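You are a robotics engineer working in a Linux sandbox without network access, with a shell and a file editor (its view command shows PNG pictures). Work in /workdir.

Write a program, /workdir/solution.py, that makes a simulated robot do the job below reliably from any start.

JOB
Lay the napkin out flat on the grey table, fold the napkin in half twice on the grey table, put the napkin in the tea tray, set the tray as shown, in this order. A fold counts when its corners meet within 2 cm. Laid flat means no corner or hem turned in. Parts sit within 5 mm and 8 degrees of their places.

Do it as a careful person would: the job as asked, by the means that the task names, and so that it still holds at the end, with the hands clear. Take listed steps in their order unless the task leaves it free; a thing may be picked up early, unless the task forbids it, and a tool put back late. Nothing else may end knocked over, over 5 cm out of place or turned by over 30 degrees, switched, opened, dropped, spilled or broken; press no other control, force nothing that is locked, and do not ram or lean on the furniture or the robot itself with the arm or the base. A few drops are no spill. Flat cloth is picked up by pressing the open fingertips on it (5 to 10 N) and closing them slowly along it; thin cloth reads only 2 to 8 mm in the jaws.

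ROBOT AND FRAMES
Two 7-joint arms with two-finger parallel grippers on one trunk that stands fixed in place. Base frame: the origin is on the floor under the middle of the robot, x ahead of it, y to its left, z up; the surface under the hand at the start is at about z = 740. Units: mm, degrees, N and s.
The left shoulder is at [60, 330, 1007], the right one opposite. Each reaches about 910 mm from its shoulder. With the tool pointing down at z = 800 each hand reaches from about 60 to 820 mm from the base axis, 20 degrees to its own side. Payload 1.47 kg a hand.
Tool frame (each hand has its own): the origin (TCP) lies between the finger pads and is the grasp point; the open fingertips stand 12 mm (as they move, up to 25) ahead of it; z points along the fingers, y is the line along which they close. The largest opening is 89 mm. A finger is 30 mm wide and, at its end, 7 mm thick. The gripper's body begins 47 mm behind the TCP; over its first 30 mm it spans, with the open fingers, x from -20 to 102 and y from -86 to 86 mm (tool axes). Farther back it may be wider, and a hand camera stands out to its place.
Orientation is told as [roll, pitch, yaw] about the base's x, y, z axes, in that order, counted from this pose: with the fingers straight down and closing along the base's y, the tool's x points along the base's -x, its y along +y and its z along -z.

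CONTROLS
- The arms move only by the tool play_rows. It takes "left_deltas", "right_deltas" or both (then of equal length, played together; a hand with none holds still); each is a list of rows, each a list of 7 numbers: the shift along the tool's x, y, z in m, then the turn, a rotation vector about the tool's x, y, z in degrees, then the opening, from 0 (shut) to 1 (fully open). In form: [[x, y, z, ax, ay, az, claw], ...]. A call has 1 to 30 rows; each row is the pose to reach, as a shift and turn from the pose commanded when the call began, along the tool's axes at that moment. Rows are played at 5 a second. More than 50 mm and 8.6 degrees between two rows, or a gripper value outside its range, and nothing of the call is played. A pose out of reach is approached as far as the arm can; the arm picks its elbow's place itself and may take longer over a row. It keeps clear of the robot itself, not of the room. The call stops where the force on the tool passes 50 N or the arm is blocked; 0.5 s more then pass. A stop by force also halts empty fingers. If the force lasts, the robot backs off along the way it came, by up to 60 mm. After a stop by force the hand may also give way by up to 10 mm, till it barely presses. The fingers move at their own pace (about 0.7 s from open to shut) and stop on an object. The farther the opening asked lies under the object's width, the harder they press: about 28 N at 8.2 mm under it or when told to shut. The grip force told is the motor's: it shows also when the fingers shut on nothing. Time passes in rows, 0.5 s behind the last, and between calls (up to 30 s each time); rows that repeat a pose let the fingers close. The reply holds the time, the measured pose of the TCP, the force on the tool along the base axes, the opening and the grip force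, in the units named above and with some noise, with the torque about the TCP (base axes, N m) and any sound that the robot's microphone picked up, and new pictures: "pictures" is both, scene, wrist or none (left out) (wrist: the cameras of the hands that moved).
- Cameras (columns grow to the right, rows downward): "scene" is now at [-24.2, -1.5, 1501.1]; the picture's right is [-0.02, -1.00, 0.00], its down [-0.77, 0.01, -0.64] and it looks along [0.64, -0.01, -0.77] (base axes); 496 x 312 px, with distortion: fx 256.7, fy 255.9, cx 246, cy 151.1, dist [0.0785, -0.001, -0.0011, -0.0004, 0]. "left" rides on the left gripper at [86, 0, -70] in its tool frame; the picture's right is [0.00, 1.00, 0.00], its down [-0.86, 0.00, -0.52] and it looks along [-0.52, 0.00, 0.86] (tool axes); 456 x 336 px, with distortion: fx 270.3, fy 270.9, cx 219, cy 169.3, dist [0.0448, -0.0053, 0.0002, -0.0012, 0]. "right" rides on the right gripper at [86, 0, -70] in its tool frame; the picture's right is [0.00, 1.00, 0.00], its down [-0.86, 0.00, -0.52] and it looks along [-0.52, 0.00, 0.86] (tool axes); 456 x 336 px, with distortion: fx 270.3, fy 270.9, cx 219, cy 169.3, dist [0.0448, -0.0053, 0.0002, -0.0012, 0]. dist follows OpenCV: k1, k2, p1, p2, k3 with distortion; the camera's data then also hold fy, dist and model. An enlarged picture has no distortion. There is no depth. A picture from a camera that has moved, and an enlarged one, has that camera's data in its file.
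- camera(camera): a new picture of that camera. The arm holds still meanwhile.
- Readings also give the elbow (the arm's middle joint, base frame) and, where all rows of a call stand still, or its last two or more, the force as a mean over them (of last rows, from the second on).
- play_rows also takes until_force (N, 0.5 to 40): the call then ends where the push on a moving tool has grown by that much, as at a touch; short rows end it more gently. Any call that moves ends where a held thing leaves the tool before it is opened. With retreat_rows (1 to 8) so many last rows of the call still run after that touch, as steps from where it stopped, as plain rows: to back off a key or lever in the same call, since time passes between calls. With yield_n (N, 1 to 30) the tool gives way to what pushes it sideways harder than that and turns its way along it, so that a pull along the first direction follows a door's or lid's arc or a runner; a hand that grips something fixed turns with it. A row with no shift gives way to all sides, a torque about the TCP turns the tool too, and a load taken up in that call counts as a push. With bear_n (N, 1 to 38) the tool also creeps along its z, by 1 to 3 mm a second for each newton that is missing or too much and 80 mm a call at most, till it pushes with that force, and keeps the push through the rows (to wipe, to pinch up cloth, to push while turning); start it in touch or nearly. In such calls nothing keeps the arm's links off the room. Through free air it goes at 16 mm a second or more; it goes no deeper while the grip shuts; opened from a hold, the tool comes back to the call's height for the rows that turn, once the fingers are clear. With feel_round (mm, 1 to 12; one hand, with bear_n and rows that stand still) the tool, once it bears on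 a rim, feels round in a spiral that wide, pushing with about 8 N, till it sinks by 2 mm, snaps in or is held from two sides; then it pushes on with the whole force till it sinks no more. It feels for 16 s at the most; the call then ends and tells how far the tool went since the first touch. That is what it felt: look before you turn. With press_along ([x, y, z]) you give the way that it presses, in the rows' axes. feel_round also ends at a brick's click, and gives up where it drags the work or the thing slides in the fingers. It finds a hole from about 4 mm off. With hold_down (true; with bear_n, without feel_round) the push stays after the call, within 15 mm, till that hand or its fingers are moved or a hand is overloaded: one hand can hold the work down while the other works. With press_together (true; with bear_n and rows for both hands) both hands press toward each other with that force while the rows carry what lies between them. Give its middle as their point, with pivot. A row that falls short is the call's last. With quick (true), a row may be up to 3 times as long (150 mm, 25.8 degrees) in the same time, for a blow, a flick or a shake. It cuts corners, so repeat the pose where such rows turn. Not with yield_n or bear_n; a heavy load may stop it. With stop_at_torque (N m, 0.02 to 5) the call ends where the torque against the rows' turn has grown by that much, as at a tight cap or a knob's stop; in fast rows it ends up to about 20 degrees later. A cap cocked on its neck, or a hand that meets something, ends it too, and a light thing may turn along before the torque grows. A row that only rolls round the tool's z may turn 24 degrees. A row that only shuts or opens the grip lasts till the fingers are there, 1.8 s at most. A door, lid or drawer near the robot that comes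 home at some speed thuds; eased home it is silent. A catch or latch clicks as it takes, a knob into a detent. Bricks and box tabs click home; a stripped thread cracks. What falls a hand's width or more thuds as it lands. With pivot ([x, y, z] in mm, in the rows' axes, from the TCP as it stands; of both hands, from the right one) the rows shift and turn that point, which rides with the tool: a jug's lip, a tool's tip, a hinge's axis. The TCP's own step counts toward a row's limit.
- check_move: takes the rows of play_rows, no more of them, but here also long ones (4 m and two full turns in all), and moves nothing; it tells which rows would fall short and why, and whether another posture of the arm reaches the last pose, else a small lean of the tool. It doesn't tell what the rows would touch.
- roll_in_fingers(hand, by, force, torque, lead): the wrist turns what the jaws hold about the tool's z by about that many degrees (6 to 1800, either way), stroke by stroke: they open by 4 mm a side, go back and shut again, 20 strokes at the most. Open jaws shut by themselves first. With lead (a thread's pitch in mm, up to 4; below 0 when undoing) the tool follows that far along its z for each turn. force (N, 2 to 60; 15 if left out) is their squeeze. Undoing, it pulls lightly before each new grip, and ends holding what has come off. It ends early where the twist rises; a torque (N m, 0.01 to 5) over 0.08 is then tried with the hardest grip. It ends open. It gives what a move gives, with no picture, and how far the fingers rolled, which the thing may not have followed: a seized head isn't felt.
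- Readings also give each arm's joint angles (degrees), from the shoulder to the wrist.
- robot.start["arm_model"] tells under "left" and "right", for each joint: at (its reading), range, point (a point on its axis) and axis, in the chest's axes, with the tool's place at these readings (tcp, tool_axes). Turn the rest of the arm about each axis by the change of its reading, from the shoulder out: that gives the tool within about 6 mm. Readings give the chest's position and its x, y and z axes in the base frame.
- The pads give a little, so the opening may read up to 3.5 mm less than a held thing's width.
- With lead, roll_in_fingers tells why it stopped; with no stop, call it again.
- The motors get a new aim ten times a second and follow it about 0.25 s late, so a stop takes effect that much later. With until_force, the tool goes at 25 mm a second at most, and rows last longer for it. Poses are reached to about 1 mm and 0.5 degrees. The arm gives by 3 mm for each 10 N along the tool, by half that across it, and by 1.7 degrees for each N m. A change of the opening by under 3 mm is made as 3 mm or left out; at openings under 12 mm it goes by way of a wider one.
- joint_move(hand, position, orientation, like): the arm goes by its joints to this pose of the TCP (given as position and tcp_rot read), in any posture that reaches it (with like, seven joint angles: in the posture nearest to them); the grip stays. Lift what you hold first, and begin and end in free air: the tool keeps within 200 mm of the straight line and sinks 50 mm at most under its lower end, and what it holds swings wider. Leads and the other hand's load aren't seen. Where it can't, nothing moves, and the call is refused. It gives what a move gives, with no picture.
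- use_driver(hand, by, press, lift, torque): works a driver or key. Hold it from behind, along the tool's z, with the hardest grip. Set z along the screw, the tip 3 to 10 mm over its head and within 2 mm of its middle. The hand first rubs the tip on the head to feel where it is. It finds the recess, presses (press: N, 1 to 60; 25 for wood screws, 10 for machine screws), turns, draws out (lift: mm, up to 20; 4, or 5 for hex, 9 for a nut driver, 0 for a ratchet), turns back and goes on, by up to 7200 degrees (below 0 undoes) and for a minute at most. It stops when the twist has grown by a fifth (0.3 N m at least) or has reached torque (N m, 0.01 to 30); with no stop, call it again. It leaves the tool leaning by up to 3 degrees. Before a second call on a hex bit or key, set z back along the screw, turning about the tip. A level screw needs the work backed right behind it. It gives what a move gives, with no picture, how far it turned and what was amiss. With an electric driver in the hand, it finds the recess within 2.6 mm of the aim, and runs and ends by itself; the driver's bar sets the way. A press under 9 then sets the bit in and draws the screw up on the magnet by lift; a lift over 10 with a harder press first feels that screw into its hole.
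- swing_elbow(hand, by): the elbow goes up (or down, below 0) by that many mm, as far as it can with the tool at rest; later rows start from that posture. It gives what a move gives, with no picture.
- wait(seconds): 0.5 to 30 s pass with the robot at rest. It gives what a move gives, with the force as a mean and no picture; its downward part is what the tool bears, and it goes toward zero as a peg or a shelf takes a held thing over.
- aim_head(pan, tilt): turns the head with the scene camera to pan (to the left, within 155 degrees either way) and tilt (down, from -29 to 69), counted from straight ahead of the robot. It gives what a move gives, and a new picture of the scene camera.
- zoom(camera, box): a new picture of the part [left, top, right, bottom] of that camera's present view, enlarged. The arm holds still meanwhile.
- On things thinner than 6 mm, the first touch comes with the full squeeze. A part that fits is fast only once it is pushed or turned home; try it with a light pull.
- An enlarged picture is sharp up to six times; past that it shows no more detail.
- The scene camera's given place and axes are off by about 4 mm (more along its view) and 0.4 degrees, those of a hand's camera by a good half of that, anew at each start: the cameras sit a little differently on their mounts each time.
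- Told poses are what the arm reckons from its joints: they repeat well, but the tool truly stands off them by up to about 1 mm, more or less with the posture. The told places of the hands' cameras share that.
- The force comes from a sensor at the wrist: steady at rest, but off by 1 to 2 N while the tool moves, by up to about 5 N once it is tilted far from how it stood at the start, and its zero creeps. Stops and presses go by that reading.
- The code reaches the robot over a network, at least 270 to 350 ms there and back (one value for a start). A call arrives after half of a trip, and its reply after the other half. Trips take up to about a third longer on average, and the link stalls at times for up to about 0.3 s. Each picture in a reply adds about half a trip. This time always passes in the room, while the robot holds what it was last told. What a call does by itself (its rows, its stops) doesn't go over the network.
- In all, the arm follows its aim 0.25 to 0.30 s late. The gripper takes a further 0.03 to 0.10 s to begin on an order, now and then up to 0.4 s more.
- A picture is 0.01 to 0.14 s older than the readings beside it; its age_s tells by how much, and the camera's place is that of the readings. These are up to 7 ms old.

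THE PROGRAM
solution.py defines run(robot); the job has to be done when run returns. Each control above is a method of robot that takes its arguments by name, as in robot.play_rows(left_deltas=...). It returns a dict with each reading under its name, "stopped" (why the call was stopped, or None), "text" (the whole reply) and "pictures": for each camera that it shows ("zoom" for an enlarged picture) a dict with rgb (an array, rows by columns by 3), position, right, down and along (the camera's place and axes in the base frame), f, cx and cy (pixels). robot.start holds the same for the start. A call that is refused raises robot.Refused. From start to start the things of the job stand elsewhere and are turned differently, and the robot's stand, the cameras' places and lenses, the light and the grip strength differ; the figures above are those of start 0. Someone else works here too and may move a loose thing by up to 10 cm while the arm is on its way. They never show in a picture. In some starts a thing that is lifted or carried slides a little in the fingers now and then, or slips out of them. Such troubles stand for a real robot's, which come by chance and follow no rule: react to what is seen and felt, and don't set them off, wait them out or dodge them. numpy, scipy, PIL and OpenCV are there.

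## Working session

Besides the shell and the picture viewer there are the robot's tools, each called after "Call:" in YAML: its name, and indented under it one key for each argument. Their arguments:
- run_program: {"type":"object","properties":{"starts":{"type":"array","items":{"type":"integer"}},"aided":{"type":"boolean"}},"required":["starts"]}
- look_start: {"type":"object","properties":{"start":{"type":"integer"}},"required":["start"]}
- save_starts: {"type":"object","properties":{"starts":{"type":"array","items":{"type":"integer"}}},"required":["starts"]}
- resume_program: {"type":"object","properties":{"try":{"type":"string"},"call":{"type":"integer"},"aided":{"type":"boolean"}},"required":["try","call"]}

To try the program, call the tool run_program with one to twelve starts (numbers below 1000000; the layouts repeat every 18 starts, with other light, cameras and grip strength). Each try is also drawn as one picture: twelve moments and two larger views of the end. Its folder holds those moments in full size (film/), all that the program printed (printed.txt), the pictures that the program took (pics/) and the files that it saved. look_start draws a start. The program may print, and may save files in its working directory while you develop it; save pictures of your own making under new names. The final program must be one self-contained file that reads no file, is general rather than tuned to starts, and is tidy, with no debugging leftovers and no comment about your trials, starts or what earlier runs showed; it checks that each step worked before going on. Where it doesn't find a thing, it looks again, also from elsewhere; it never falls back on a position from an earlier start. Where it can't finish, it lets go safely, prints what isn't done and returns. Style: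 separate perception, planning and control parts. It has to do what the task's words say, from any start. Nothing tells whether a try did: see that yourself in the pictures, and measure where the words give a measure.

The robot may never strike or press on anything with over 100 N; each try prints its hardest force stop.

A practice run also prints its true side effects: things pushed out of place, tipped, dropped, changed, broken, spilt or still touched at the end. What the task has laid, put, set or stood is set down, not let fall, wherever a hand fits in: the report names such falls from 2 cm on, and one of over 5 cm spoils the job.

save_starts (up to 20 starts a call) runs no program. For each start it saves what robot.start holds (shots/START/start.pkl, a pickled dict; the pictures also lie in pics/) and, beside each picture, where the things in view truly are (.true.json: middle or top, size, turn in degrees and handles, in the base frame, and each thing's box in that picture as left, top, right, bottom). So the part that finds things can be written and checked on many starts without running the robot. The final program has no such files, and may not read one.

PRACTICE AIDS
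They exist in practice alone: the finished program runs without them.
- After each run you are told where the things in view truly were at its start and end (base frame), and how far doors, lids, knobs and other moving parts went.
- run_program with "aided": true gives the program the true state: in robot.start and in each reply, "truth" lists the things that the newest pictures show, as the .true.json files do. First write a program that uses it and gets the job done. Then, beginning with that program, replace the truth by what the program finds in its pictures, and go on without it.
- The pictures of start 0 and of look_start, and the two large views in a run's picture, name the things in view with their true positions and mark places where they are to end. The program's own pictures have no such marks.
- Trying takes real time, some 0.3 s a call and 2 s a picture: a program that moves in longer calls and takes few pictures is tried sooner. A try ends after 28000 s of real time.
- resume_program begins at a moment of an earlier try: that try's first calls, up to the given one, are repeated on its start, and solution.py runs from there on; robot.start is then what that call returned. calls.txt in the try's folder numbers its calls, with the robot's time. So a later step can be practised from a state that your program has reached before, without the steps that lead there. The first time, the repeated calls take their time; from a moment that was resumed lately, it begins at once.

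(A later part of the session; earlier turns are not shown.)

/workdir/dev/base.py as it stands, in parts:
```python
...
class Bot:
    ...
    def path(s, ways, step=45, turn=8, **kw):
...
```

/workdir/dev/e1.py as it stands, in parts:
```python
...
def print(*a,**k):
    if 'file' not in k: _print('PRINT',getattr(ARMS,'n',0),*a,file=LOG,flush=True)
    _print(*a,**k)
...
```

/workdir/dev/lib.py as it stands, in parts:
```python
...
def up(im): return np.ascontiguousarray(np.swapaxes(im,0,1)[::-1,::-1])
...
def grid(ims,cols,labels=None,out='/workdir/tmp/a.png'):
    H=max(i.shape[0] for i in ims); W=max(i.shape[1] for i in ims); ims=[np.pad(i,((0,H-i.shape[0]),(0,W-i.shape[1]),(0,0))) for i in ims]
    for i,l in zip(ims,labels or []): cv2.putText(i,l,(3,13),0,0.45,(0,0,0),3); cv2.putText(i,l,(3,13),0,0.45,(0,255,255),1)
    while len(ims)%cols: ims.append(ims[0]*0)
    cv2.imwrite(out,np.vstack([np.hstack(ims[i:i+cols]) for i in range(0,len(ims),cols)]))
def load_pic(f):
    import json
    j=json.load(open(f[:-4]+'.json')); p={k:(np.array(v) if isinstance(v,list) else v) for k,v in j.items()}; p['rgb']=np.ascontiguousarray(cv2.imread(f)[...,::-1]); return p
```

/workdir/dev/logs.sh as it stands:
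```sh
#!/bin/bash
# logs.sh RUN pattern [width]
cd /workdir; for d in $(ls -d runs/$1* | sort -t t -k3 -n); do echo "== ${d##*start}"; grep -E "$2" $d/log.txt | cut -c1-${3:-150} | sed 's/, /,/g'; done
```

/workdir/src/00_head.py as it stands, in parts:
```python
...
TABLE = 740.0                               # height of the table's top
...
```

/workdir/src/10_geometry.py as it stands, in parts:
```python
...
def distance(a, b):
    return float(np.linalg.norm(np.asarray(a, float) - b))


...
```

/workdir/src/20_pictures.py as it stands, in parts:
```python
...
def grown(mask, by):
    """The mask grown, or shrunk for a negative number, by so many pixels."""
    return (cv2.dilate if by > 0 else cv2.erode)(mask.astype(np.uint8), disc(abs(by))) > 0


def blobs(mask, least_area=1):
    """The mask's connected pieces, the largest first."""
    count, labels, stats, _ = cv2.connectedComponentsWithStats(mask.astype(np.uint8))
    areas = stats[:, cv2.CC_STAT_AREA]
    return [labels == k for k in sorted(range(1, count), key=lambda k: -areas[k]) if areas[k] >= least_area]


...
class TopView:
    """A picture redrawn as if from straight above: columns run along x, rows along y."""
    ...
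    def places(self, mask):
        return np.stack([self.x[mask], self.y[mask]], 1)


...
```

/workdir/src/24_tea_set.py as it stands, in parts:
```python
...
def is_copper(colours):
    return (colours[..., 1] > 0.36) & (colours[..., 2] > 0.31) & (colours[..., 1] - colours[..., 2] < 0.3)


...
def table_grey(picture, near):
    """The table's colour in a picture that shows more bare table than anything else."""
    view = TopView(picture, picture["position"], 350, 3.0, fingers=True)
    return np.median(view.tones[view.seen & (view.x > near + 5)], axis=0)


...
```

```bash
cd /workdir; cat src/52_tray_steps.py src/60_job.py; cat dev/lib.py dev/raw.py dev/hooks.py dev/e_all.py dev/mk.sh
```

```text
# ----------------------------------------------------------------------------
# Steps: the tea set
# ----------------------------------------------------------------------------

SETTING = ((SAUCER, 1), (SAUCER, -1), (BEAKER, 1), (BEAKER, -1), (CADDY, 0))  # parts and their rings, in order
SET_SAUCER = SAUCER._replace(level=TRAY_FLOOR + SAUCER.height, least=0.2)     # glare can make it pale
STANDS_ON = {SAUCER: WIDE_RING, BEAKER: SET_SAUCER, CADDY: SMALL_RING}
GRIP_HEIGHT = 32.0               # of the fingertips over the table, on a beaker or the caddy
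CARRY_HEIGHT = 80.0              # of a carried part's foot
ON_PLACE = (0.0, 2.6, 3.1, 3.6)  # how far off its place a part may be seen, by how often it has been set down there


class TrayWork:
    """Finds the tray and sets the parts on it, with the right hand."""

    def __init__(self, arms, room):
        self.arms, self.room = arms, room
        self.grey = self.tray = None
        self.parts = {}                  # for each kind, where such parts were last seen
        self.offsets = {}                # for each ring, how far from its expected place a close look has shown it
        self.placings = Counter()        # for each part and ring, how often in a row the hand has set it down there
        self.missed = []                 # the poses in which the hand has tried to take a part since it last held one

    def picture(self):
        return self.arms.picture("right")

    def survey(self, wanted, name):
        """Looks over the table, from one place after another, until wanted gives something."""
        near, tray = self.room.near, None
        for y in (-300, -520, -80, 140):
            self.arms.swing("right", camera_at(over_table([near + 140, y], 520), azimuth([300, y + 300]) * 0.8))
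            picture = self.picture()
            self.grey = table_grey(picture, near) if self.grey is None else self.grey
            tray = tray or find_tray(picture, self.grey, near)
            self.tray = tray or self.tray
            self.parts = {kind: [place for place in find_circles(picture, self.grey, kind, picture["position"][:2], 420)
                                 if place[0] > near] for kind in (SAUCER, BEAKER)}
            self.parts[BEAKER] += [place for place in find_patches(picture, self.grey, near, is_green)
                                   if all(distance(place, rim) > 40 for rim in self.parts[BEAKER])]
            self.parts[CADDY] = find_patches(picture, self.grey, near, is_copper)[:1]
            found = wanted()
            if found:
                return found
        raise Failed(f"no {name} is to be seen")

    def find_tray(self):
        self.tray = None
        return self.survey(lambda: self.tray, "tray")

    def confirm_tray(self):
        """Tells where the tray stands now, as the hand's camera sees it from where it is."""
        picture = self.picture()
        if not find_circles(picture, self.grey, SMALL_RING, self.tray.ring(0), 12):
            self.tray = find_tray(picture, self.grey, self.room.near)
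        if self.tray is None:
            raise Failed("the tray is not where it was seen")
        return self.tray

    def loose(self, kind, ring):
        """The parts of that kind that are not on another ring, the nearest to this one first."""
        taken = [self.tray.ring(k) for other, k in SETTING if other is kind and k != ring]
        return sorted((place for place in self.parts[kind] if all(distance(place, t) > 20 for t in taken)),
                      key=lambda place: distance(place, self.tray.ring(ring)))

    def others(self, part, kinds):
        return [place for kind in kinds for place in self.parts[kind] if distance(place, part.place) > 35]

    def calibrate(self):
        """Sees the small ring with the hand turned two ways: the difference tells how the camera sits."""
        ring, pictures, places = self.find_tray().ring(0), [], []
        for turn in (-25, 65):
            self.arms.go("right", camera_at(over_table(ring, 250), headings_at(ring)[0] + turn))
            pictures.append(self.picture())
            places += find_circles(pictures[-1], self.grey, SMALL_RING, ring, 15)[:1]
        if len(places) < 2:
            raise Failed("the small ring is not where the tray was seen")
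        self.arms.calibrate("right", pictures, places)

    def astray(self, place):
        """Whether a beaker is on the tray, but not on a saucer's ring."""
        return self.tray.heights(place) > 0 and min(distance(place, self.tray.ring(k)) for k in (-1, 1)) > 10

    def outline(self, kind, place, picture):
        """Takes a second picture of a part, from aslant, and finds how it stands or lies."""
        pose = view_from_above(place)
        lean = pose[4:6] * 0.1 + lean_to_reach("right", over_table(place, 120))
        self.arms.go("right", tcp_at(over_table(place, 140), pose[3], lean, FULL_OPEN))
        patches = find_patches(picture, self.grey, self.room.near, HAS_COLOUR[kind])
        return find_body([picture, self.picture()], kind, next((p for p in patches if distance(p, place) < 25), place))

    def locate(self, kind, place):
        """Looks closely at the part near a place. Gives the part and the picture from above it."""
        for _ in range(2):
            self.arms.go("right", view_from_above(place))
            picture = self.picture()
            part = kind.lines and next(map(Part, find_circles(picture, self.grey, kind, place, 35)), None)
            if kind in PROFILE and (part is None or self.astray(part.place)):
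                body = self.outline(kind, place, picture)
                part = body if part is None or (body and not body.stands) else part
            if part is None:
                break
            if distance(part.place, place) < 20:
                return part, picture
            place = part.place
        raise Failed(f"the {kind.name} is not where it was seen")

    def shut_on(self, kind, width, pose):
        self.arms.go("right", *[opened(pose, width + change) for change in (8, 3, -2, -9, -9, -9)])
        if not -5 < self.arms.width("right") - width < 4:
            raise Failed(f"the {kind.name} is not in the fingers")
        self.missed.clear()

    def pick(self, kind, place, heading, lean, play):
        """Takes an upright part. Gives the most by which its foot may lie under the fingertips."""
        def above(height):
            return opened(holding(kind, place, height, heading, lean), 2 * kind.radius + play)

        self.missed.append(above(GRIP_HEIGHT))
        self.arms.go("right", above(110), above(74))
        met = self.arms.creep("right", above(-8 if kind is SAUCER else GRIP_HEIGHT))
        pose = self.arms.pose("right")
        if kind is SAUCER and met and pose[2] < above(12)[2]:
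            pose = shifted(self.arms.measured("right"), [0, 0, 1.5 + play / 4])
        elif met:
            raise Failed(f"a finger met something beside the {kind.name}")
        self.shut_on(kind, 2 * kind.radius, pose)
        return pose[2] - above(0)[2]

    def set_down(self, kind, width, pose):
        """Lowers the held part towards the pose until it rests, and lets go of it."""
        if not self.arms.creep("right", pose):
            raise Failed(f"the {kind.name} met no ground")
        pose = self.arms.measured("right")
        self.arms.go("right", *[opened(pose, width + change) for change in (-2, 3, 9, 9)])
        back = -55 * axes_of(pose)[:, 2] if np.hypot(*pose[4:6]) > 25 else np.zeros(3)
        pose = opened(shifted(pose, back), width + 9)
        self.arms.go("right", pose, shifted(pose, [0, 0, TABLE + 130 - pose[2]]), step=25)

    def stand_up(self, kind, part):
        """Takes a fallen part to the free table and turns it upright there, or else onto its side. Tells where."""
        others = self.others(part, PROFILE)
        turning = min([*turnings(kind, part, self.tray, others), *by_its_ends(kind, part, others)],
                      key=lambda way: way.cost + 100 * sum(alike(way.take, pose) for pose in self.missed))
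        take, put = turning.take, resting(kind, turning, self.room, others)
        back = -axes_of(take)[:, 2]
        self.missed.append(take)
        self.arms.go("right", shifted(take, 50 * back + [0, 0, 70]), shifted(take, 50 * back))
        if self.arms.creep("right", take) and distance(self.arms.measured("right")[:3], take[:3]) > 6:
            raise Failed(f"a finger met something beside the {kind.name}")
        take = shifted(self.arms.measured("right"), back)
        self.shut_on(kind, turning.width, take)
        self.arms.go("right", opened(shifted(take, [0, 0, 80]), put[6]), shifted(put, [0, 0, 85]),
                     shifted(put, [0, 0, 24]), step=35, turn=6)
        self.set_down(kind, turning.width, shifted(put, [0, 0, -20]))
        return (put[:3] + FALLEN_GRIP * axes_of(put)[:, 2])[:2]

    def upright(self, kind, place):
        """Locates the part near a place, after standing it up if it has fallen."""
        for _ in range(5):
            part, picture = self.locate(kind, place)
            if part.stands:
                return part, picture
            place = self.stand_up(kind, part)
        raise Failed(f"the {kind.name} does not stand")

    def aim(self, kind, ring):
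        """Looks down on the ring, or the saucer, that the part is to stand on. Tells its middle."""
        for _ in range(2):
            place = self.tray.ring(ring)
            pose = view_from_above(place)
            self.arms.go("right", shifted(pose, [*-25 * unit(pose[3]), 0]))
            for centre in find_circles(self.picture(), self.grey, STANDS_ON[kind], place, 30):
                return centre
            self.find_tray()
        raise Failed(f"the place for the {kind.name} is not to be seen")

    def carry(self, kind, part, picture, goal):
        """Takes an upright part to its goal and sets it down, or puts it back if the goal is no longer there."""
        facing = (self.tray.row + 90) % 180 - 90
        lean = 1.15 * np.linalg.norm(lean_to_reach("right", over_table(goal, CARRY_HEIGHT + GRIP_HEIGHT)))
        ground = partial(ground_heights, picture, self.grey, self.tray)
        heading = facing
        if distance(part.place, goal) > 5:
            heading = grasp_heading(kind, part.place, lean, self.others(part, self.parts), ground)
        play = 10 if kind is SAUCER and self.tray.heights(part.place) else 16
        depth = self.pick(kind, part.place, heading, lean, play)

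        def held(place, heading, foot):
            return opened(holding(kind, place, foot + depth, heading, lean), 2 * kind.radius - 9)

        def put(place, heading):
            self.arms.go("right", held(place, heading, CARRY_HEIGHT), held(place, heading, 22), step=30)
            self.set_down(kind, 2 * kind.radius, held(place, heading, -14))

        self.arms.go("right", held(part.place, heading, CARRY_HEIGHT), held(goal, facing, CARRY_HEIGHT), step=35)
        if all(distance(seen, goal) > 5 for seen in find_circles(self.picture(), self.grey, STANDS_ON[kind], goal, 20)):
            put(part.place, heading)
            raise Failed(f"the place for the {kind.name} has moved")
        put(goal, facing)

    def nudge(self, saucer):
        """Sets the shut fingertips in a saucer that lies against a rim, and slides it clear. Tells where to."""
        def tips(place, height):
            return tips_at(over_table(place, height), headings_at(goal)[0], lean_to_reach("right", over_table(goal, 0)))

        goal = clear_of_rims(self.tray, saucer.place, self.others(saucer, self.parts))
        if distance(goal, saucer.place) > 3:
            self.arms.go("right", tips(saucer.place, 110), tips(saucer.place, 40), step=25)
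            self.arms.creep("right", tips(saucer.place, 5))
            height = self.arms.measured("right")[2] - tips(saucer.place, 0)[2]
            self.arms.go("right", *[tips(place, height) for place in (saucer.place, goal, goal)], step=4, bear_n=3)
            self.arms.rise(["right"], 70, 0)
        return goal

    def set_part(self, kind, ring):
        """Brings a part to its ring, and corrects it until it is seen to sit there."""
        place = self.survey(lambda: self.loose(kind, ring), kind.name)[0]
        if ring not in self.offsets or distance(place, self.tray.ring(ring)) > 25:
            self.offsets[ring] = self.aim(kind, ring) - self.tray.ring(ring)
        goal = self.tray.ring(ring) + self.offsets[ring]
        for _ in range(4):
            part, picture = self.upright(kind, place)
            if distance(part.place, goal) < ON_PLACE[self.placings[kind, ring]]:
                return
            placings = self.placings.pop((kind, ring), 0)
            if kind is SAUCER and any(distance(pose[:2], part.place) < 35 for pose in self.missed):
                part, picture = self.locate(kind, self.nudge(part))
            self.carry(kind, part, picture, goal)
            self.placings[kind, ring] = min(placings + 1, len(ON_PLACE) - 1)
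            place = goal
        raise Failed(f"the {kind.name} does not sit in its place")

    def set_tray(self):
        """Stands up what lies on the tray, sets the parts, and looks again at those that may have been disturbed."""
        self.find_tray()
        for kind in PROFILE:
            for k, place in enumerate(self.parts[kind]):
                if self.tray.heights(place):
                    self.parts[kind][k] = self.upright(kind, place)[0].place
        for kind, ring in SETTING + SETTING[2:]:
            if kind is not SAUCER or all(distance(place, self.tray.ring(ring)) > 30 for place in self.parts[BEAKER]):
                self.set_part(kind, ring)


# ----------------------------------------------------------------------------
# The job
# ----------------------------------------------------------------------------

def insist(step, recover, tries):
    """Does a step, and after a failure recovers and tries it again."""
    for left in reversed(range(tries)):
        try:
            return step()
        except Failed as failure:
            recover()
            if not left:
                raise
            print(f"Trying again: {failure}.")


def run(robot):
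    arms = Arms(robot)
    napkin = NapkinWork(arms)
    undone = "the napkin is not folded and stowed, and the tray is not set"
    try:
        napkin.find()
        tea = TrayWork(arms, napkin.room)
        insist(partial(napkin.fold_and_stow, tea), napkin.recover, 3)
        undone = "the tray is not fully set"
        free_hand = partial(arms.let_go, "right")
        insist(tea.calibrate, free_hand, 3)
        insist(tea.set_tray, free_hand, 9)
        undone = "the napkin no longer lies well in the tray"
        insist(partial(napkin.settle, tea.tray), free_hand, 2)
        print("Done: the napkin lies folded in the tray, and the tray is set.")
    except Failed as failure:
        print(f"Not done: {undone}, because {failure}.")
    for hand in HANDS:
        with suppress(Failed):
            arms.swing(hand, PARKED[hand])
import glob,pickle,sys,os
exec(''.join(open(f).read() for f in sorted(glob.glob('/workdir/src/*.py'))))
np.set_printoptions(precision=1,suppress=True,linewidth=200)
def up(im): return np.ascontiguousarray(np.swapaxes(im,0,1)[::-1,::-1])
def dot(view,im,p,col=(0,0,255),r=3,th=1): cv2.circle(im,tuple(np.round(view.pixel(p[:2])).astype(int).tolist()),r,col,th)
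def grid(ims,cols,labels=None,out='/workdir/tmp/a.png'):
    H=max(i.shape[0] for i in ims); W=max(i.shape[1] for i in ims); ims=[np.pad(i,((0,H-i.shape[0]),(0,W-i.shape[1]),(0,0))) for i in ims]
    for i,l in zip(ims,labels or []): cv2.putText(i,l,(3,13),0,0.45,(0,0,0),3); cv2.putText(i,l,(3,13),0,0.45,(0,255,255),1)
    while len(ims)%cols: ims.append(ims[0]*0)
    cv2.imwrite(out,np.vstack([np.hstack(ims[i:i+cols]) for i in range(0,len(ims),cols)]))
def load_pic(f):
    import json
    j=json.load(open(f[:-4]+'.json')); p={k:(np.array(v) if isinstance(v,list) else v) for k,v in j.items()}; p['rgb']=np.ascontiguousarray(cv2.imread(f)[...,::-1]); return p
# raw.py RUN_startK cam cols scale first count : the program's own pictures
exec(open('/workdir/dev/lib.py').read())
d,cam,cols,sc,a,n=sys.argv[1],sys.argv[2],int(sys.argv[3]),float(sys.argv[4]),int(sys.argv[5]),int(sys.argv[6]); ims=[];labs=[]
for f in sorted(glob.glob(f'/workdir/runs/{d}/pics/*_{cam}.png'))[a:][:n]:
    ims.append(cv2.resize(cv2.imread(f)[10:260,70:390],None,fx=sc,fy=sc,interpolation=cv2.INTER_AREA)); labs.append(os.path.basename(f)[:3])
grid(ims,cols,labs)
# ---- development hooks ----
import pickle,time
np.set_printoptions(precision=1,suppress=True,linewidth=200)
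LOG=open('log.txt','a')
def log(*a): print(*a,file=LOG,flush=True)
_i=Arms.__init__
def _ini(s,r):
    _i(s,r); s.opening={h:0.0 if s.readings[h+'_grip_force']>10 else s.width(h) for h in HANDS}
Arms.__init__=_ini
_call=Arms.call
def call(s,c,**k):
    s.n=getattr(s,'n',0)+1
    r=_call(s,c,**k)
    if r.get('stopped') and 'as much as was asked' not in r['stopped']: log('STOPPED',s.n,r['stopped'])
    for l in r['text'].split('\n'):
        if 'reach' in l or 'sound' in l or 'heard' in l: log('NOTE',s.n,l[:170])
    return r
Arms.call=call
def truth(a,name): return [t for t in a.readings.get('truth',[]) if t['name']==name]
def tc(a):
    t=truth(a,'napkin'); return np.array(t[0]['own_corners']) if t else np.zeros((4,3))
def rel(a,tag):
    t=truth(a,'napkin')
    log(tag,'n',getattr(a,'n',0),'t',a.readings['time'],*([(tc(a)-[0,0,740]).astype(int).tolist(),t[0]['lies_open'],t[0]['top_z']] if t else []),'w',a.width('left'),a.width('right'))
def show(a,h,tag=''):
    st=a.readings; log(tag,h,'n',getattr(a,'n',0),a.measured(h),'F',st[h+'_ft_force'],'w',a.width(h),'j',np.round(st[h+'_joint angles']).astype(int).tolist())
_look=NapkinWork.look
def look(s,*a,**k):
    _look(s,*a,**k); rel(s.arms,'look'); S=s.sheet; c=s.cloth
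    log('sheet',S.centre,S.size,round(S.angle,1),round(S.worst_gap,1),round(max(S.bluntness),1),c.whole,S.white_side)
    pickle.dump(dict(pic=c.view.picture,truth=s.arms.readings.get('truth')),open(f'look_{s.arms.n:03d}.pkl','wb'))
NapkinWork.look=look
def after(cls,name):
    f=getattr(cls,name)
    def g(s,*a,**k):
        r=f(s,*a,**k); rel(s.arms,name+(' '+str(r) if isinstance(r,(bool,np.bool_)) else '')); return r
    setattr(cls,name,g)
def true_lane(a):
    ys=[t['centre'][1]+(175 if t['name'] in('cup board',) else 168 if t['name']=='tea tray' else 30) for t in a.readings['truth'] if 'centre' in t and t['name'] not in('napkin','tea tray leaflet')]
    return max(max(ys)+28+147,70)
def guarded(f):
    def run(robot):
        import traceback
        try: f(robot)
        except Exception: log(traceback.format_exc()[-600:]); print('EXC')
    return run
def start_no():
    import os
    return int(os.getcwd().split('start')[-1])
def gaps(a,tag=''):
    C=tc(a); D=np.linalg.norm(C[:,None]-C[None],axis=2)
    if D.max()<100: log('GAPS'+tag,round(D.max(),1),(C-C[C[:,2].argmin()]).astype(int).tolist()); return
    D[np.eye(4)>0]=999; o=np.argsort(-C[:,1]); lo=[i for i in (0,3)]
    log('GAPS'+tag,D.min(1)[[o[0],o[-1]]],[(C[i]-C[D[i].argmin()]).astype(int).tolist() for i in lo])
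def true_room(a):
    T=truth(a,'grey table')[0]['top']; near=T[0]-339.5
    return Room(near,min(near+385,850),true_lane(a)-147,T[1]+600)
def parts(a):
    T=a.readings.get('truth',[]); tr=[t for t in T if t['name']=='tea tray' and 'centre' in t]
    return [(t['name'].split()[-1][0],[int(v) for v in t['centre']],t['tilt']) for t in T if t['name'] in('red saucer','green tea beaker','copper tea caddy')]
def traced(cls,name,fmt=lambda r:''):
    f=getattr(cls,name)
    def g(s,*a,**k):
        r=f(s,*a,**k); log(name,'n',s.arms.n,'t',s.arms.readings['time'],*[x.name for x in a if isinstance(x,Kind)],fmt(r),'w',s.arms.width('right')); return r
    setattr(cls,name,g)
traced(TrayWork,'locate',lambda r:f'{r[0].centre} {r[0].tilt:.0f}')
traced(TrayWork,'pick',lambda r:round(r,1)); traced(TrayWork,'carry',str); traced(TrayWork,'stand_up'); traced(TrayWork,'nudge'); traced(TrayWork,'set_part'); traced(TrayWork,'survey',str)
_pic=Arms.picture
def pic(s,c):
    p=_pic(s,c); pickle.dump(dict(pic=p,truth=s.readings.get('truth')),open(f'pic_{s.n:03d}.pkl','wb')); return p
Arms.picture=pic
for m in ('scoop','lift_pack','hand_over','lay_in'): after(NapkinWork,m)
_ov=overlength
OV=[]
def overlength(p,place,sheet,inward):
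    r=_ov(p,place,sheet,inward); OV.append(r); return r
_un=NapkinWork.unevenness
def true_asym(s,grips):
    C=tc(s.arms); out=[]
    for h in HANDS:
        q=s.arms.measured(h)[:2]; c=C[np.argsort(np.linalg.norm(C[:,:2]-q,axis=1))[:2]]; d=(c[:,:2]-q)@s.sheet.normals[0]
        out.append(d.sum()+(np.sign(d)*(c[:,2]-741)*0.3).sum())
    return np.array(out)
def un(s,grips):
    OV.clear(); r=_un(s,grips); T=true_asym(s,grips)
    log('ASYM',s.arms.n,'true',T.round(),'seen',[o if o is None else round(o) for o in OV],'w',s.arms.width('left'),s.arms.width('right')); return r
NapkinWork.unevenness=un
def zoom(a,centre,half=130):
    p=a.scene; c=project(p,np.array(centre,float)); d=np.linalg.norm(np.array(centre)-p['position']); r=half*p['f']/d
    a.call('zoom',camera='scene',box=[int(max(c[0]-1.4*r,0)),int(max(c[1]-r,0)),int(min(c[0]+1.4*r,495)),int(min(c[1]+r,311))])
    log('zoom',a.n,(tc(a)-[0,0,740]).astype(int).tolist())
def wrapm(cls,name,post):
    f=getattr(cls,name)
    def g(s,*a,**k):
        try: return f(s,*a,**k)
        finally: post(s)
    setattr(cls,name,g)
def flat(s): C=tc(s.arms); log('FLAT',s.arms.n,np.round(np.linalg.norm(C-np.roll(C,-1,0),axis=1)),C[:,2]-740)
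wrapm(NapkinWork,'flatten',flat)
wrapm(NapkinWork,'fold_once',lambda s:gaps(s.arms,'1'))
wrapm(NapkinWork,'fold_again',lambda s:gaps(s.arms,'2'))
wrapm(NapkinWork,'carry_over',lambda s:log('HANG',(tc(s.arms)-s.arms.pose('right')[:3]+[0,0,25]).astype(int).tolist(),s.arms.width('right')))
def st(s):
    gaps(s.arms,'3'); import shutil; shutil.copy(sorted(__import__('glob').glob('pic_*.pkl'))[-1],f'look_{s.arms.n:03d}.pkl')
wrapm(NapkinWork,'settle',st)
_init=Arms.__init__
def init(s,r):
    global ARMS; ARMS=s; _init(s,r)
Arms.__init__=init
_print=print
def print(*a,**k):
    if 'file' not in k: _print('PRINT',getattr(ARMS,'n',0),*a,file=LOG,flush=True)
    _print(*a,**k)
run=guarded(run)
#!/bin/bash
cd /workdir; cat src/*.py dev/hooks.py dev/e1.py > solution.py; python3 -m py_compile solution.py; date
```

```bash
cd /workdir; python3 - <<'E'
exec(open('dev/lib.py').read())
ims=[];labs=[]
for n in (313,315,317,320,322,324):
    f=f'runs/078_start351/pics/{n}_right.png'; ims.append(cv2.imread(f)); labs.append(str(n))
grid(ims,3,labs)
E
cat runs/078_start351/printed.txt; tail -15 runs/078_start351/calls.txt
```

```text
Trying again: the caddy is not where it was seen.
Trying again: the caddy is not where it was seen.
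Trying again: the caddy is not where it was seen.
Trying again: the caddy is not where it was seen.
Trying again: the caddy is not where it was seen.
Trying again: the caddy is not where it was seen.
Trying again: the caddy is not where it was seen.
Trying again: the caddy is not where it was seen.
Not done: the tray is not fully set, because the caddy is not where it was seen.
269 572.0 s camera
270 575.3 s play_rows
271 575.7 s camera
272 577.5 s play_rows
273 577.8 s camera
274 580.2 s play_rows
275 582.7 s joint_move
276 583.0 s camera
277 586.3 s play_rows
278 586.6 s camera
279 588.4 s play_rows
280 588.8 s camera
281 591.3 s play_rows
282 593.9 s joint_move
283 596.5 s joint_move
```

View /workdir/tmp/a.png

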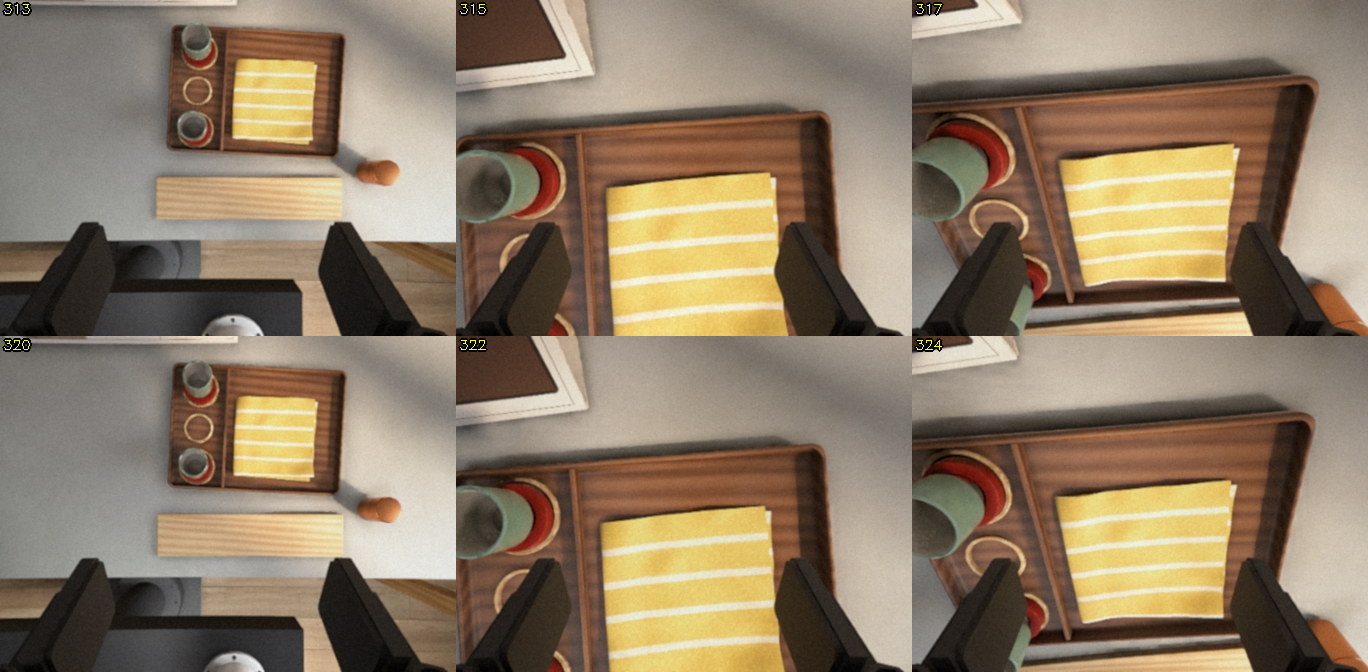

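```bash
cd /workdir; python3 - <<'E'
exec(open('dev/lib.py').read())
p=load_pic('runs/078_start351/pics/313_right.png'); near=260.5
fs=sorted(glob.glob('runs/078_start351/pics/*_right.png')); print([os.path.basename(f)[:3] for f in fs][:12])
for f in fs[:8]:
    q=load_pic(f); print(os.path.basename(f), q['position'], np.round(table_grey(q,near),3).tolist())
g=table_grey(p,near); print(np.round(g,3).tolist())
first=[load_pic(f) for f in fs if load_pic(f)['position'][2]>1200][0]; g0=table_grey(first,near)
for grey in (g,g0):
    view = TopView(p, p["position"], 450, 1.5, TABLE + 35, fingers=True)
    col=view.tones-grey
    mask = is_copper(col) & view.seen & (view.x > near + 25)
    for piece in blobs(grown(grown(mask, -2), 3), 50): print(view.places(piece).mean(0), piece.sum(), np.round(np.median(col[piece],0),2).tolist())
    print()
im=view.rgb[...,::-1].copy(); im2=im.copy(); im2[mask]=(255,0,0)
grid([up(im),up(im2)],2)
E
```

```text
['000', '092', '123', '149', '156', '158', '160', '163', '165', '167', '169', '172']
000_right.png [ 395.7 -418.2 1137.2] [4.882999897003174, 0.07400000095367432, 0.10199999809265137]
092_right.png [ 429.9 -149.2  862.2] [4.945000171661377, 0.07400000095367432, 0.16599999368190765]
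123_right.png [ 395.8 -299.2 1260.7] [4.885000228881836, 0.0560000017285347, 0.07999999821186066]
149_right.png [ 616.9 -420.  1035.6] [4.872000217437744, 0.17800000309944153, 0.17499999701976776]
156_right.png [ 531.4 -415.4 1072. ] [4.900000095367432, 0.07999999821186066, 0.13199999928474426]
158_right.png [ 394.8 -299.7 1261.3] [4.960000038146973, 0.0560000017285347, 0.07999999821186066]
160_right.png [ 539.  -259.6  990.8] [4.859000205993652, 0.11900000274181366, 0.24400000274181366]
163_right.png [ 539.  -260.8  992. ] [4.932000160217285, 0.0860000029206276, 0.12099999934434891]
[4.974999904632568, 0.054999999701976776, 0.08100000023841858]
[ 609.2 -395.2] 981 [-0.44999998807907104, 0.38999998569488525, 0.33000001311302185]
[ 389.1 -580.7] 904 [-0.44999998807907104, 0.4399999976158142, 0.4099999964237213]
[ 582.7 -482.2] 300 [-0.5, 0.38999998569488525, 0.33000001311302185]
[ 628.9 -440.7] 83 [-0.5799999833106995, 0.4000000059604645, 0.3499999940395355]
[ 531.4 -483. ] 59 [-0.49000000953674316, 0.3799999952316284, 0.3199999928474426]
[ 626.3 -490.2] 54 [-0.6899999976158142, 0.4000000059604645, 0.3400000035762787]

[ 609.1 -395.9] 998 [-0.36000001430511475, 0.38999998569488525, 0.33000001311302185]
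[ 389.1 -580.7] 904 [-0.36000001430511475, 0.4399999976158142, 0.4099999964237213]
[ 582.7 -482.2] 296 [-0.4099999964237213, 0.38999998569488525, 0.33000001311302185]
[ 628.9 -440.7] 83 [-0.49000000953674316, 0.4000000059604645, 0.3499999940395355]
[ 531.4 -483. ] 59 [-0.4000000059604645, 0.3799999952316284, 0.3199999928474426]
[ 626.3 -490.2] 54 [-0.6000000238418579, 0.4000000059604645, 0.3400000035762787]
```

View /workdir/tmp/a.png

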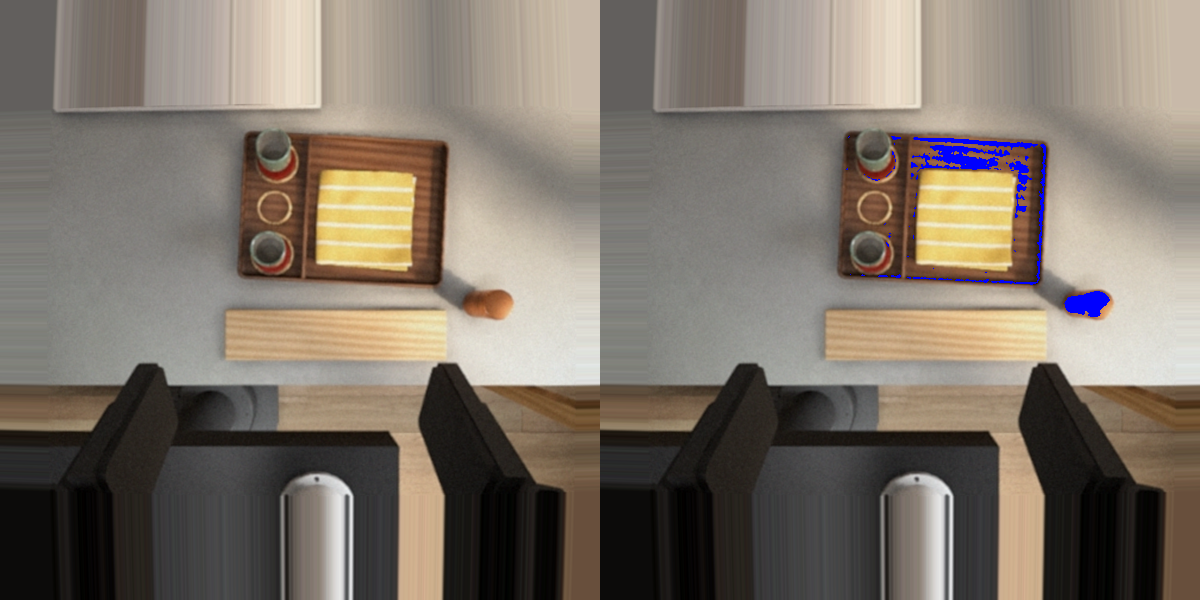

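```bash
cd /workdir; cat > tmp/copper.py <<'E'
exec(open('dev/lib.py').read())
import json,re
fs=sorted(glob.glob('runs/0[5-7]*_start*/pic_*.pkl')); print(len(fs))
CX={0:750,1:700,2:650,3:600,4:700,5:750,6:650,7:650,8:800,9:600,10:650,11:700,12:700,13:750,14:650,15:650,16:650,17:600}
out=[]; per={}
for f in fs:
    d=os.path.dirname(f); st=int(d.split('start')[-1]); near=CX[st%18]-339.5
    o=pickle.load(open(f,'rb')); p=o['pic']
    if p['position'][2]<1200 or p['position'][1]>0 or not o['truth']: continue
    t=[t for t in o['truth'] if t['name']=='copper tea caddy' and 'centre' in t]
    if not t: continue
    per.setdefault(d,[]).append((f,p,t[0],near))
for d,L in per.items():
    grey=table_grey(L[0][1],L[0][3])
    for f,p,t,near in [L[0],L[len(L)//2],L[-1]][:len(L)]:
        view = TopView(p, p["position"], 450, 1.5, TABLE + 35, fingers=True); col=view.tones-grey
        mask = is_copper(col) & view.seen & (view.x > near + 25)
        for piece in blobs(grown(grown(mask, -2), 3), 100):
            c=view.places(piece).mean(0); cc=col[piece]
            out.append((f,distance(c,t['centre'][:2])<35,piece.sum(),*np.median(cc,0),np.maximum(cc[:,1]+cc[:,2]-0.7,0).sum(),np.maximum(cc[:,2]-0.33,0).sum()))
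pickle.dump(out,open('tmp/copper.pkl','wb'))
A=np.array([o[1:] for o in out],float); T=A[:,0]>0
np.set_printoptions(precision=2)
print(len(per),T.sum(),(~T).sum())
for n,m in (('true',T),('false',~T)):
    print(n); print(np.percentile(A[m,1:],[0,1,5,50,95,99,100],axis=0))
E
time python3 tmp/copper.py
```

```text
7035
102 262 45
true
[[ 343.     -0.96    0.43    0.36   75.35   32.38]
 [ 663.44   -0.89    0.44    0.37   80.23   34.37]
 [ 706.1    -0.79    0.44    0.38  120.33   54.38]
 [1023.     -0.57    0.49    0.46  218.3   107.16]
 [1335.5    -0.25    0.54    0.52  395.54  210.41]
 [1443.55   -0.09    0.58    0.61  472.91  238.5 ]
 [1487.      0.08    0.6     0.63  506.34  272.42]]
false
[[104.    -1.79   0.38   0.33   4.12   1.79]
 [104.44  -1.79   0.38   0.33   4.14   1.94]
 [108.2   -1.75   0.38   0.34   6.05   2.34]
 [203.    -1.49   0.4    0.35  13.09   6.75]
 [601.6   -1.22   0.43   0.37  60.69  25.55]
 [937.24  -0.76   0.45   0.37  75.99  39.42]
 [972.    -0.42   0.46   0.37  85.12  45.65]]
real	0m20.609s
user	0m9.901s
sys	0m4.582s
```

```bash
cd /workdir; python3 - <<'E'
exec(open('dev/lib.py').read())
ims=[];labs=[]
for st,L in ((353,['105_left','116_left','123_left','130_left','146_right','153_right','282_right']),(355,['099_left','110_left','116_left','123_left','139_right','146_right','278_right'])):
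    for n in L:
        if n in('105_left','099_left','282_right','278_right'): continue
        f=f'runs/078_start{st}/pics/{n}.png'; im=cv2.imread(f)
        im=im[20:280,90:370] if 'left' in n or n[:3] in('153',) or (st==355 and n[:3]=='146') else im[76:336,90:370]
        ims.append(cv2.resize(im,None,fx=1.25,fy=1.25,interpolation=cv2.INTER_CUBIC)); labs.append(f'{st} {n}')
grid(ims,5,labs,out='tmp/b.png')
E
```

```text
(no output)
```

View /workdir/tmp/b.png

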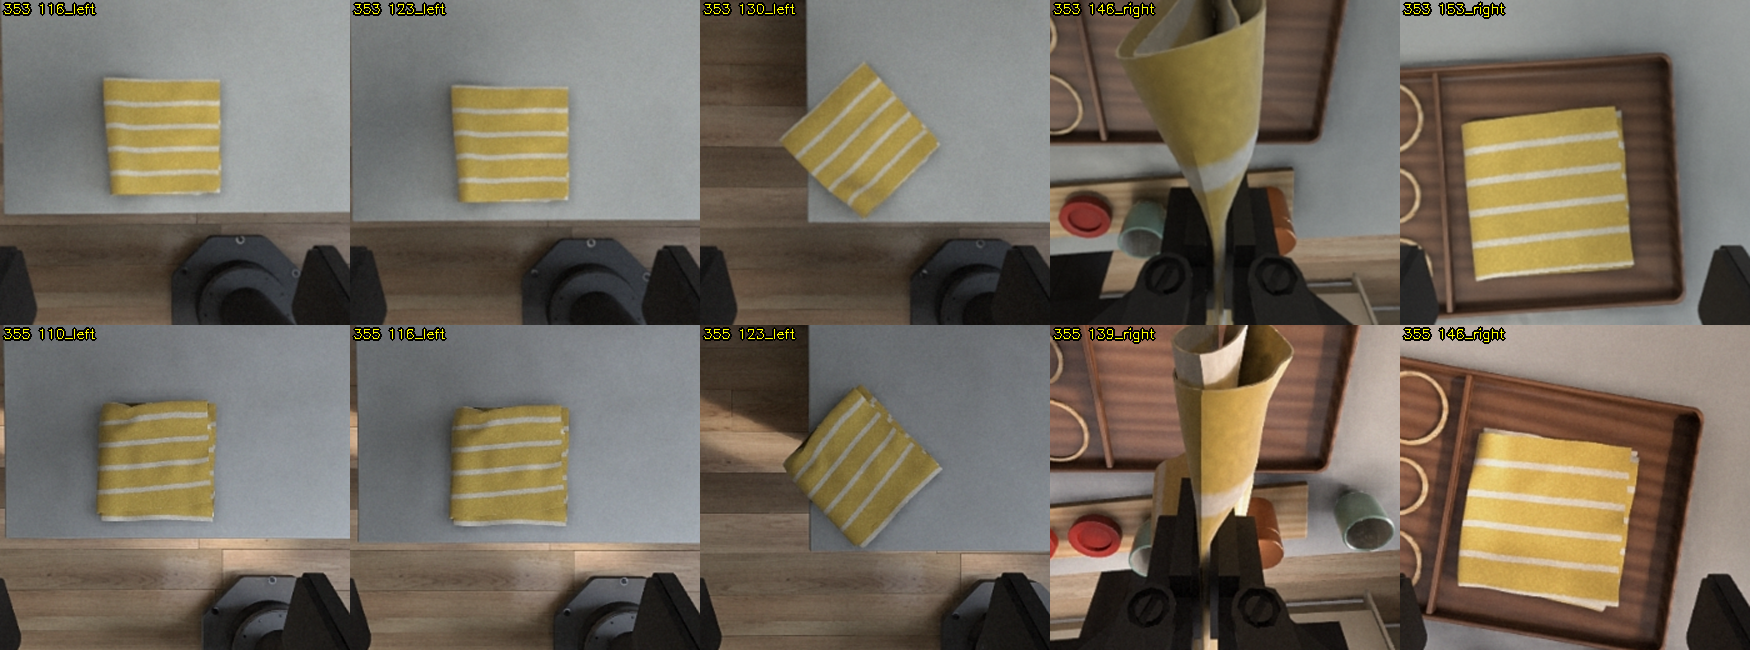

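```bash
cd /workdir; for r in 073 077; do for d in runs/${r}_start*; do echo -n "$(basename $d) "; grep -h "GAPS[123]" $d/log.txt | cut -c1-110 | tr '\n' ' ' | cut -c1-330; echo; done; done; ls runs/078_start353; cat dev/sum.sh; grep -n "" runs/078_start353/calls.txt | sed -n 85,140p | awk '{printf "%s %s %s | ",$1,$2,$4}'
```

```text
073_start254 GAPS1 [6.8 3.6] [[-3, -1, 6], [2, -3, 0]] GAPS2 [160.6   4.5] [[3, 14, 2], [2, -4, 0]] 

073_start255 GAPS1 [8.5 5.7] [[-1, 6, 6], [0, 4, 4]] GAPS2 7.7 [[1, -1, 2], [3, 5, 5], [0, 0, 0], [0, 4, 3]] GAPS3 10.1 [[4, -6, 1], [0, 0, 0], [10, -1, 1], [3, -6, 2]] 

073_start256 GAPS1 [4.9 4.5] [[-2, -4, 2], [0, -4, 2]] GAPS2 7.5 [[-2, -7, 2], [-2, -6, 3], [0, 0, 0], [-2, -4, 1]] GAPS3 8.3 [[1, -6, 1], [0, 0, 0], [-1, -4, 2], [-2, -8, 1]] GAPS3 7.7 [[0, -5, 1], [0, 0, 0], [-1, -2, 2], [-3, -7, 1]] 

073_start257 GAPS1 [13.2  1. ] [[2, 1, 13], [0, 1, 0]] GAPS2 8.6 [[0, 0, 0], [0, 5, 7], [-1, 1, 0], [-2, 2, 0]] GAPS3 12.4 [[-1, -12, 3], [0, 0, 0], [5, -4, 4], [1, -11, 4]] GAPS3 12.4 [[-1, -12, 3], [0, 0, 0], [5, -4, 4], [1, -11, 4]] 

073_start258 GAPS1 [11.7  2.4] [[1, -4, 11], [-1, -2, 1]] GAPS2 5.7 [[2, -4, 1], [2, -2, 5], [0, 0, 0], [0, -2, 0]] GAPS3 13.3 [[-2, -12, 1], [0, 0, 0], [0, -7, 2], [-2, -13, 2]] GAPS3 13.3 [[-2, -12, 1], [0, 0, 0], [0, -7, 2], [-2, -13, 2]] 

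073_start259 GAPS1 [3.7 6.3] [[-2, -3, 1], [2, -6, 0]] GAPS2 6.2 [[1, -3, 2], [2, -3, 5], [0, 0, 0], [0, -6, 0]] GAPS3 9.1 [[0, -5, 1], [0, 0, 0], [2, 0, 6], [3, -5, 7]] GAPS3 9.1 [[0, -5, 1], [0, 0, 0], [2, 0, 6], [3, -5, 7]] 

073_start260 GAPS1 [ 4.1 13. ] [[-1, 4, 0], [2, 8, 10]] GAPS2 11.2 [[1, -3, 10], [1, 2, 11], [0, 0, 0], [1, 4, 7]] GAPS3 8.2 [[0, 0, 0], [1, 8, 0], [4, 6, 4], [0, 1, 1]] GAPS3 8.2 [[0, 0, 0], [1, 8, 0], [4, 6, 4], [0, 1, 1]] 

073_start261 GAPS1 [5.5 5.4] [[-2, 5, 1], [2, 5, 0]] GAPS2 10.8 [[-1, -5, 1], [1, 1, 3], [0, 0, 0], [3, 5, 1]] GAPS3 9.8 [[4, -6, 1], [0, 0, 0], [7, -1, 2], [-2, -5, 2]] GAPS3 9.8 [[4, -6, 1], [0, 0, 0], [7, -1, 2], [-2, -5, 2]] 

073_start262 GAPS1 [5.  2.2] [[-3, -4, 0], [1, -2, 0]] GAPS2 9.4 [[3, -5, 6], [4, -6, 6], [0, 0, 0], [-1, -2, 1]] GAPS3 10.8 [[1, -4, 1], [0, 0, 0], [4, 1, 10], [0, -3, 10]] GAPS3 10.8 [[1, -4, 1], [0, 0, 0], [4, 1, 10], [0, -3, 10]] 

073_start263 GAPS1 [4.6 4.2] [[-1, -2, 4], [-1, -4, 1]] GAPS2 6.5 [[0, -6, 1], [1, -5, 4], [0, 0, 0], [-2, -4, 1]] GAPS3 5.5 [[1, -4, 2], [0, 0, 0], [3, 1, 3], [2, -4, 3]] GAPS3 6.8 [[1, -4, 2], [0, 0, 0], [4, 2, 3], [2, -4, 3]] 

073_start264 GAPS1 [6.3 4.1] [[-2, 6, 0], [0, 4, 1]] GAPS2 6.8 [[-1, -1, 1], [0, 5, 4], [0, 0, 0], [0, 5, 1]] GAPS3 10.7 [[3, -7, 1], [0, 0, 0], [5, -1, 3], [-3, -8, 4]] GAPS3 10.7 [[3, -8, 1], [0, 0, 0], [6, -1, 3], [-2, -8, 4]] 

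073_start265 GAPS1 [3.3 4.1] [[-1, -3, 1], [1, -4, 0]] GAPS2 9.7 [[2, -8, 2], [2, -9, 3], [0, 0, 0], [-1, -5, 0]] GAPS3 8.4 [[0, -4, 1], [0, 0, 0], [3, 2, 6], [1, -2, 7]] GAPS3 8.4 [[0, -4, 1], [0, 0, 0], [3, 2, 6], [1, -2, 7]] 

077_start279 GAPS1 [5.5 5.2] [[-1, 5, 2], [1, 5, 1]] GAPS2 11.1 [[0, 0, 0], [1, 5, 4], [-2, 6, 0], [-1, 11, 1]] GAPS3 9.3 [[4, -6, 1], [0, 0, 0], [9, 1, 2], [3, -1, 2]] GAPS3 9.3 [[4, -6, 1], [0, 0, 0], [9, 1, 2], [3, -1, 2]] 

077_start280 GAPS1 [4.4 2. ] [[-1, -3, 3], [0, -2, 0]] GAPS2 8.1 [[0, 0, 5], [-1, 0, 8], [0, 0, 0], [-1, -4, 1]] GAPS3 15.0 [[0, 0, 0], [2, 9, 0], [1, 4, 8], [1, -3, 9]] GAPS3 15.0 [[0, 0, 0], [2, 9, 0], [1, 4, 8], [1, -3, 9]] 

077_start281 GAPS1 [8.8 3.2] [[-4, -5, 6], [1, -3, 0]] GAPS2 8.8 [[1, -2, 2], [6, -4, 5], [0, 0, 0], [0, -4, 1]] GAPS3 7.8 [[1, -6, 2], [0, 0, 0], [2, -3, 4], [4, -6, 3]] GAPS3 7.8 [[1, -6, 2], [0, 0, 0], [2, -3, 4], [4, -6, 3]] 

077_start282 GAPS1 [5.1 5.2] [[-1, 5, 0], [1, 5, 1]] GAPS2 5.4 [[0, -2, 2], [0, 3, 4], [0, 0, 0], [0, 3, 1]] GAPS3 11.8 [[0, 0, 0], [1, 11, 0], [3, 4, 3], [-2, 0, 3]] GAPS3 11.8 [[0, 0, 0], [1, 11, 0], [3, 4, 3], [-2, 0, 3]] 

077_start283 GAPS1 [6.4 3.6] [[-5, -4, 0], [2, -3, 0]] GAPS2 13.4 [[0, -7, 4], [4, -10, 8], [0, 0, 0], [1, -4, 0]] GAPS3 7.9 [[2, -3, 1], [0, 0, 0], [3, 3, 6], [1, 0, 7]] GAPS3 7.9 [[2, -3, 1], [0, 0, 0], [3, 3, 6], [1, 0, 7]] 

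077_start288 GAPS1 [6.4 4.1] [[-3, -4, 4], [0, -4, 1]] GAPS2 5.8 [[1, -1, 2], [3, -2, 4], [0, 0, 0], [0, -5, 0]] GAPS3 13.1 [[0, 0, 0], [2, 10, 0], [-1, 3, 2], [1, -3, 1]] GAPS3 13.1 [[0, 0, 0], [2, 10, 0], [-1, 3, 2], [1, -3, 1]] 

077_start293 GAPS1 [14.6  3.2] [[3, 3, 14], [0, 3, 1]] GAPS2 11.4 [[0, 0, 0], [-1, 7, 9], [-1, 2, 0], [-2, 5, 0]] GAPS3 13.9 [[0, -12, 3], [0, 0, 0], [2, -5, 3], [-3, -13, 4]] GAPS3 13.9 [[0, -12, 3], [0, 0, 0], [2, -5, 3], [-3, -13, 4]] 

077_start296 GAPS1 [6.7 9.7] [[-2, -5, 4], [2, -3, 9]] GAPS2 9.4 [[-2, 0, 6], [-1, -1, 7], [0, 0, 0], [0, -5, 8]] GAPS3 7.6 [[0, 0, 0], [0, 6, 0], [4, 4, 5], [3, -1, 0]] GAPS3 7.6 [[0, 0, 0], [0, 6, 0], [4, 4, 5], [3, -1, 0]] 

077_start301 GAPS1 [5.1 2.8] [[-1, -3, 4], [2, -2, 0]] GAPS2 10.2 [[0, -2, 5], [0, -1, 10], [0, 0, 0], [1, -3, 0]] GAPS3 8.8 [[0, 0, 0], [1, 5, 0], [5, 4, 6], [1, 0, 7]] GAPS3 8.8 [[0, 0, 0], [1, 5, 0], [5, 4, 6], [1, 0, 7]] 

077_start306 GAPS1 [4.9 4.2] [[-2, -2, 4], [1, -4, 1]] GAPS2 14.0 [[1, -5, 1], [12, -6, 4], [0, 0, 0], [0, -5, 0]] GAPS3 15.6 [[0, 0, 0], [4, 13, 0], [4, 7, 2], [0, -2, 1]] GAPS3 15.6 [[0, 0, 0], [4, 13, 0], [4, 7, 2], [0, -2, 1]] 

077_start314 GAPS1 [4.9 9.5] [[-2, -2, 4], [3, -1, 9]] GAPS2 11.4 [[-1, -8, 8], [-1, -7, 9], [0, 0, 0], [0, -5, 6]] GAPS3 9.5 [[0, 0, 0], [2, 9, 0], [-3, 5, 6], [-1, 0, 1]] GAPS3 9.5 [[0, 0, 0], [2, 9, 0], [-3, 5, 6], [-1, 0, 1]] 

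077_start332 GAPS1 [ 4.4 10.4] [[-1, -3, 3], [3, 0, 10]] GAPS2 12.2 [[1, -7, 8], [2, -8, 9], [0, 0, 0], [0, -4, 7]] GAPS3 8.1 [[0, 0, 0], [-1, 6, 0], [2, 6, 5], [2, 3, 0]] GAPS3 8.1 [[0, 0, 0], [-1, 6, 0], [2, 6, 5], [2, 3, 0]] 

calls.txt
film
film.png
pics
printed.txt
solution.py
bash /workdir/dev/logs.sh $1 "${2:-^ASYM|^GAPS|^HANG|Failed|Slipped|Error|NOTE|^FLAT}" 135 | grep -v "raise " | tr '\n' ';' | sed 's/;==/\n==/g; s/  */ /g; s/ w [0-9. ]*;/;/g; s/\. / /g; s/\.\]/]/g' | cut -c1-600
85:85 187.6 play_rows | 86:86 192.9 play_rows | 87:87 195.9 play_rows | 88:88 199.5 joint_move | 89:89 200.9 play_rows | 90:90 201.2 camera | 91:91 203.2 play_rows | 92:92 204.7 joint_move | 93:93 204.9 camera | 94:94 207.5 play_rows | 95:95 209.1 joint_move | 96:96 209.3 camera | 97:97 212.4 play_rows | 98:98 216.0 play_rows | 99:99 217.2 play_rows | 100:100 219.3 joint_move | 101:101 220.7 play_rows | 102:102 220.9 camera | 103:103 224.3 joint_move | 104:104 225.7 play_rows | 105:105 228.0 play_rows | 106:106 231.4 play_rows | 107:107 234.2 play_rows | 108:108 237.4 play_rows | 109:109 240.1 joint_move | 110:110 241.5 play_rows | 111:111 251.7 play_rows | 112:112 254.4 play_rows | 113:113 257.0 play_rows | 114:114 261.4 play_rows | 115:115 261.6 camera | 116:116 264.0 play_rows | 117:117 269.6 play_rows | 118:118 272.3 play_rows | 119:119 275.7 play_rows | 120:120 277.9 play_rows | 121:121 278.2 camera | 122:122 280.3 joint_move | 123:123 280.6 camera | 124:124 283.6 play_rows | 125:125 283.9 camera | 126:126 287.6 play_rows | 127:127 287.8 camera | 128:128 290.6 joint_move | 129:129 290.9 camera | 130:130 292.6 joint_move | 131:131 292.9 camera | 132:132 296.1 play_rows | 133:133 296.3 camera | 134:134 298.5 play_rows | 135:135 298.7 camera | 136:136 300.9 play_rows | 137:137 307.4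 play_rows | 138:138 309.9 play_rows | 139:139 312.9 play_rows | 140:140 313.2 camera | 
```

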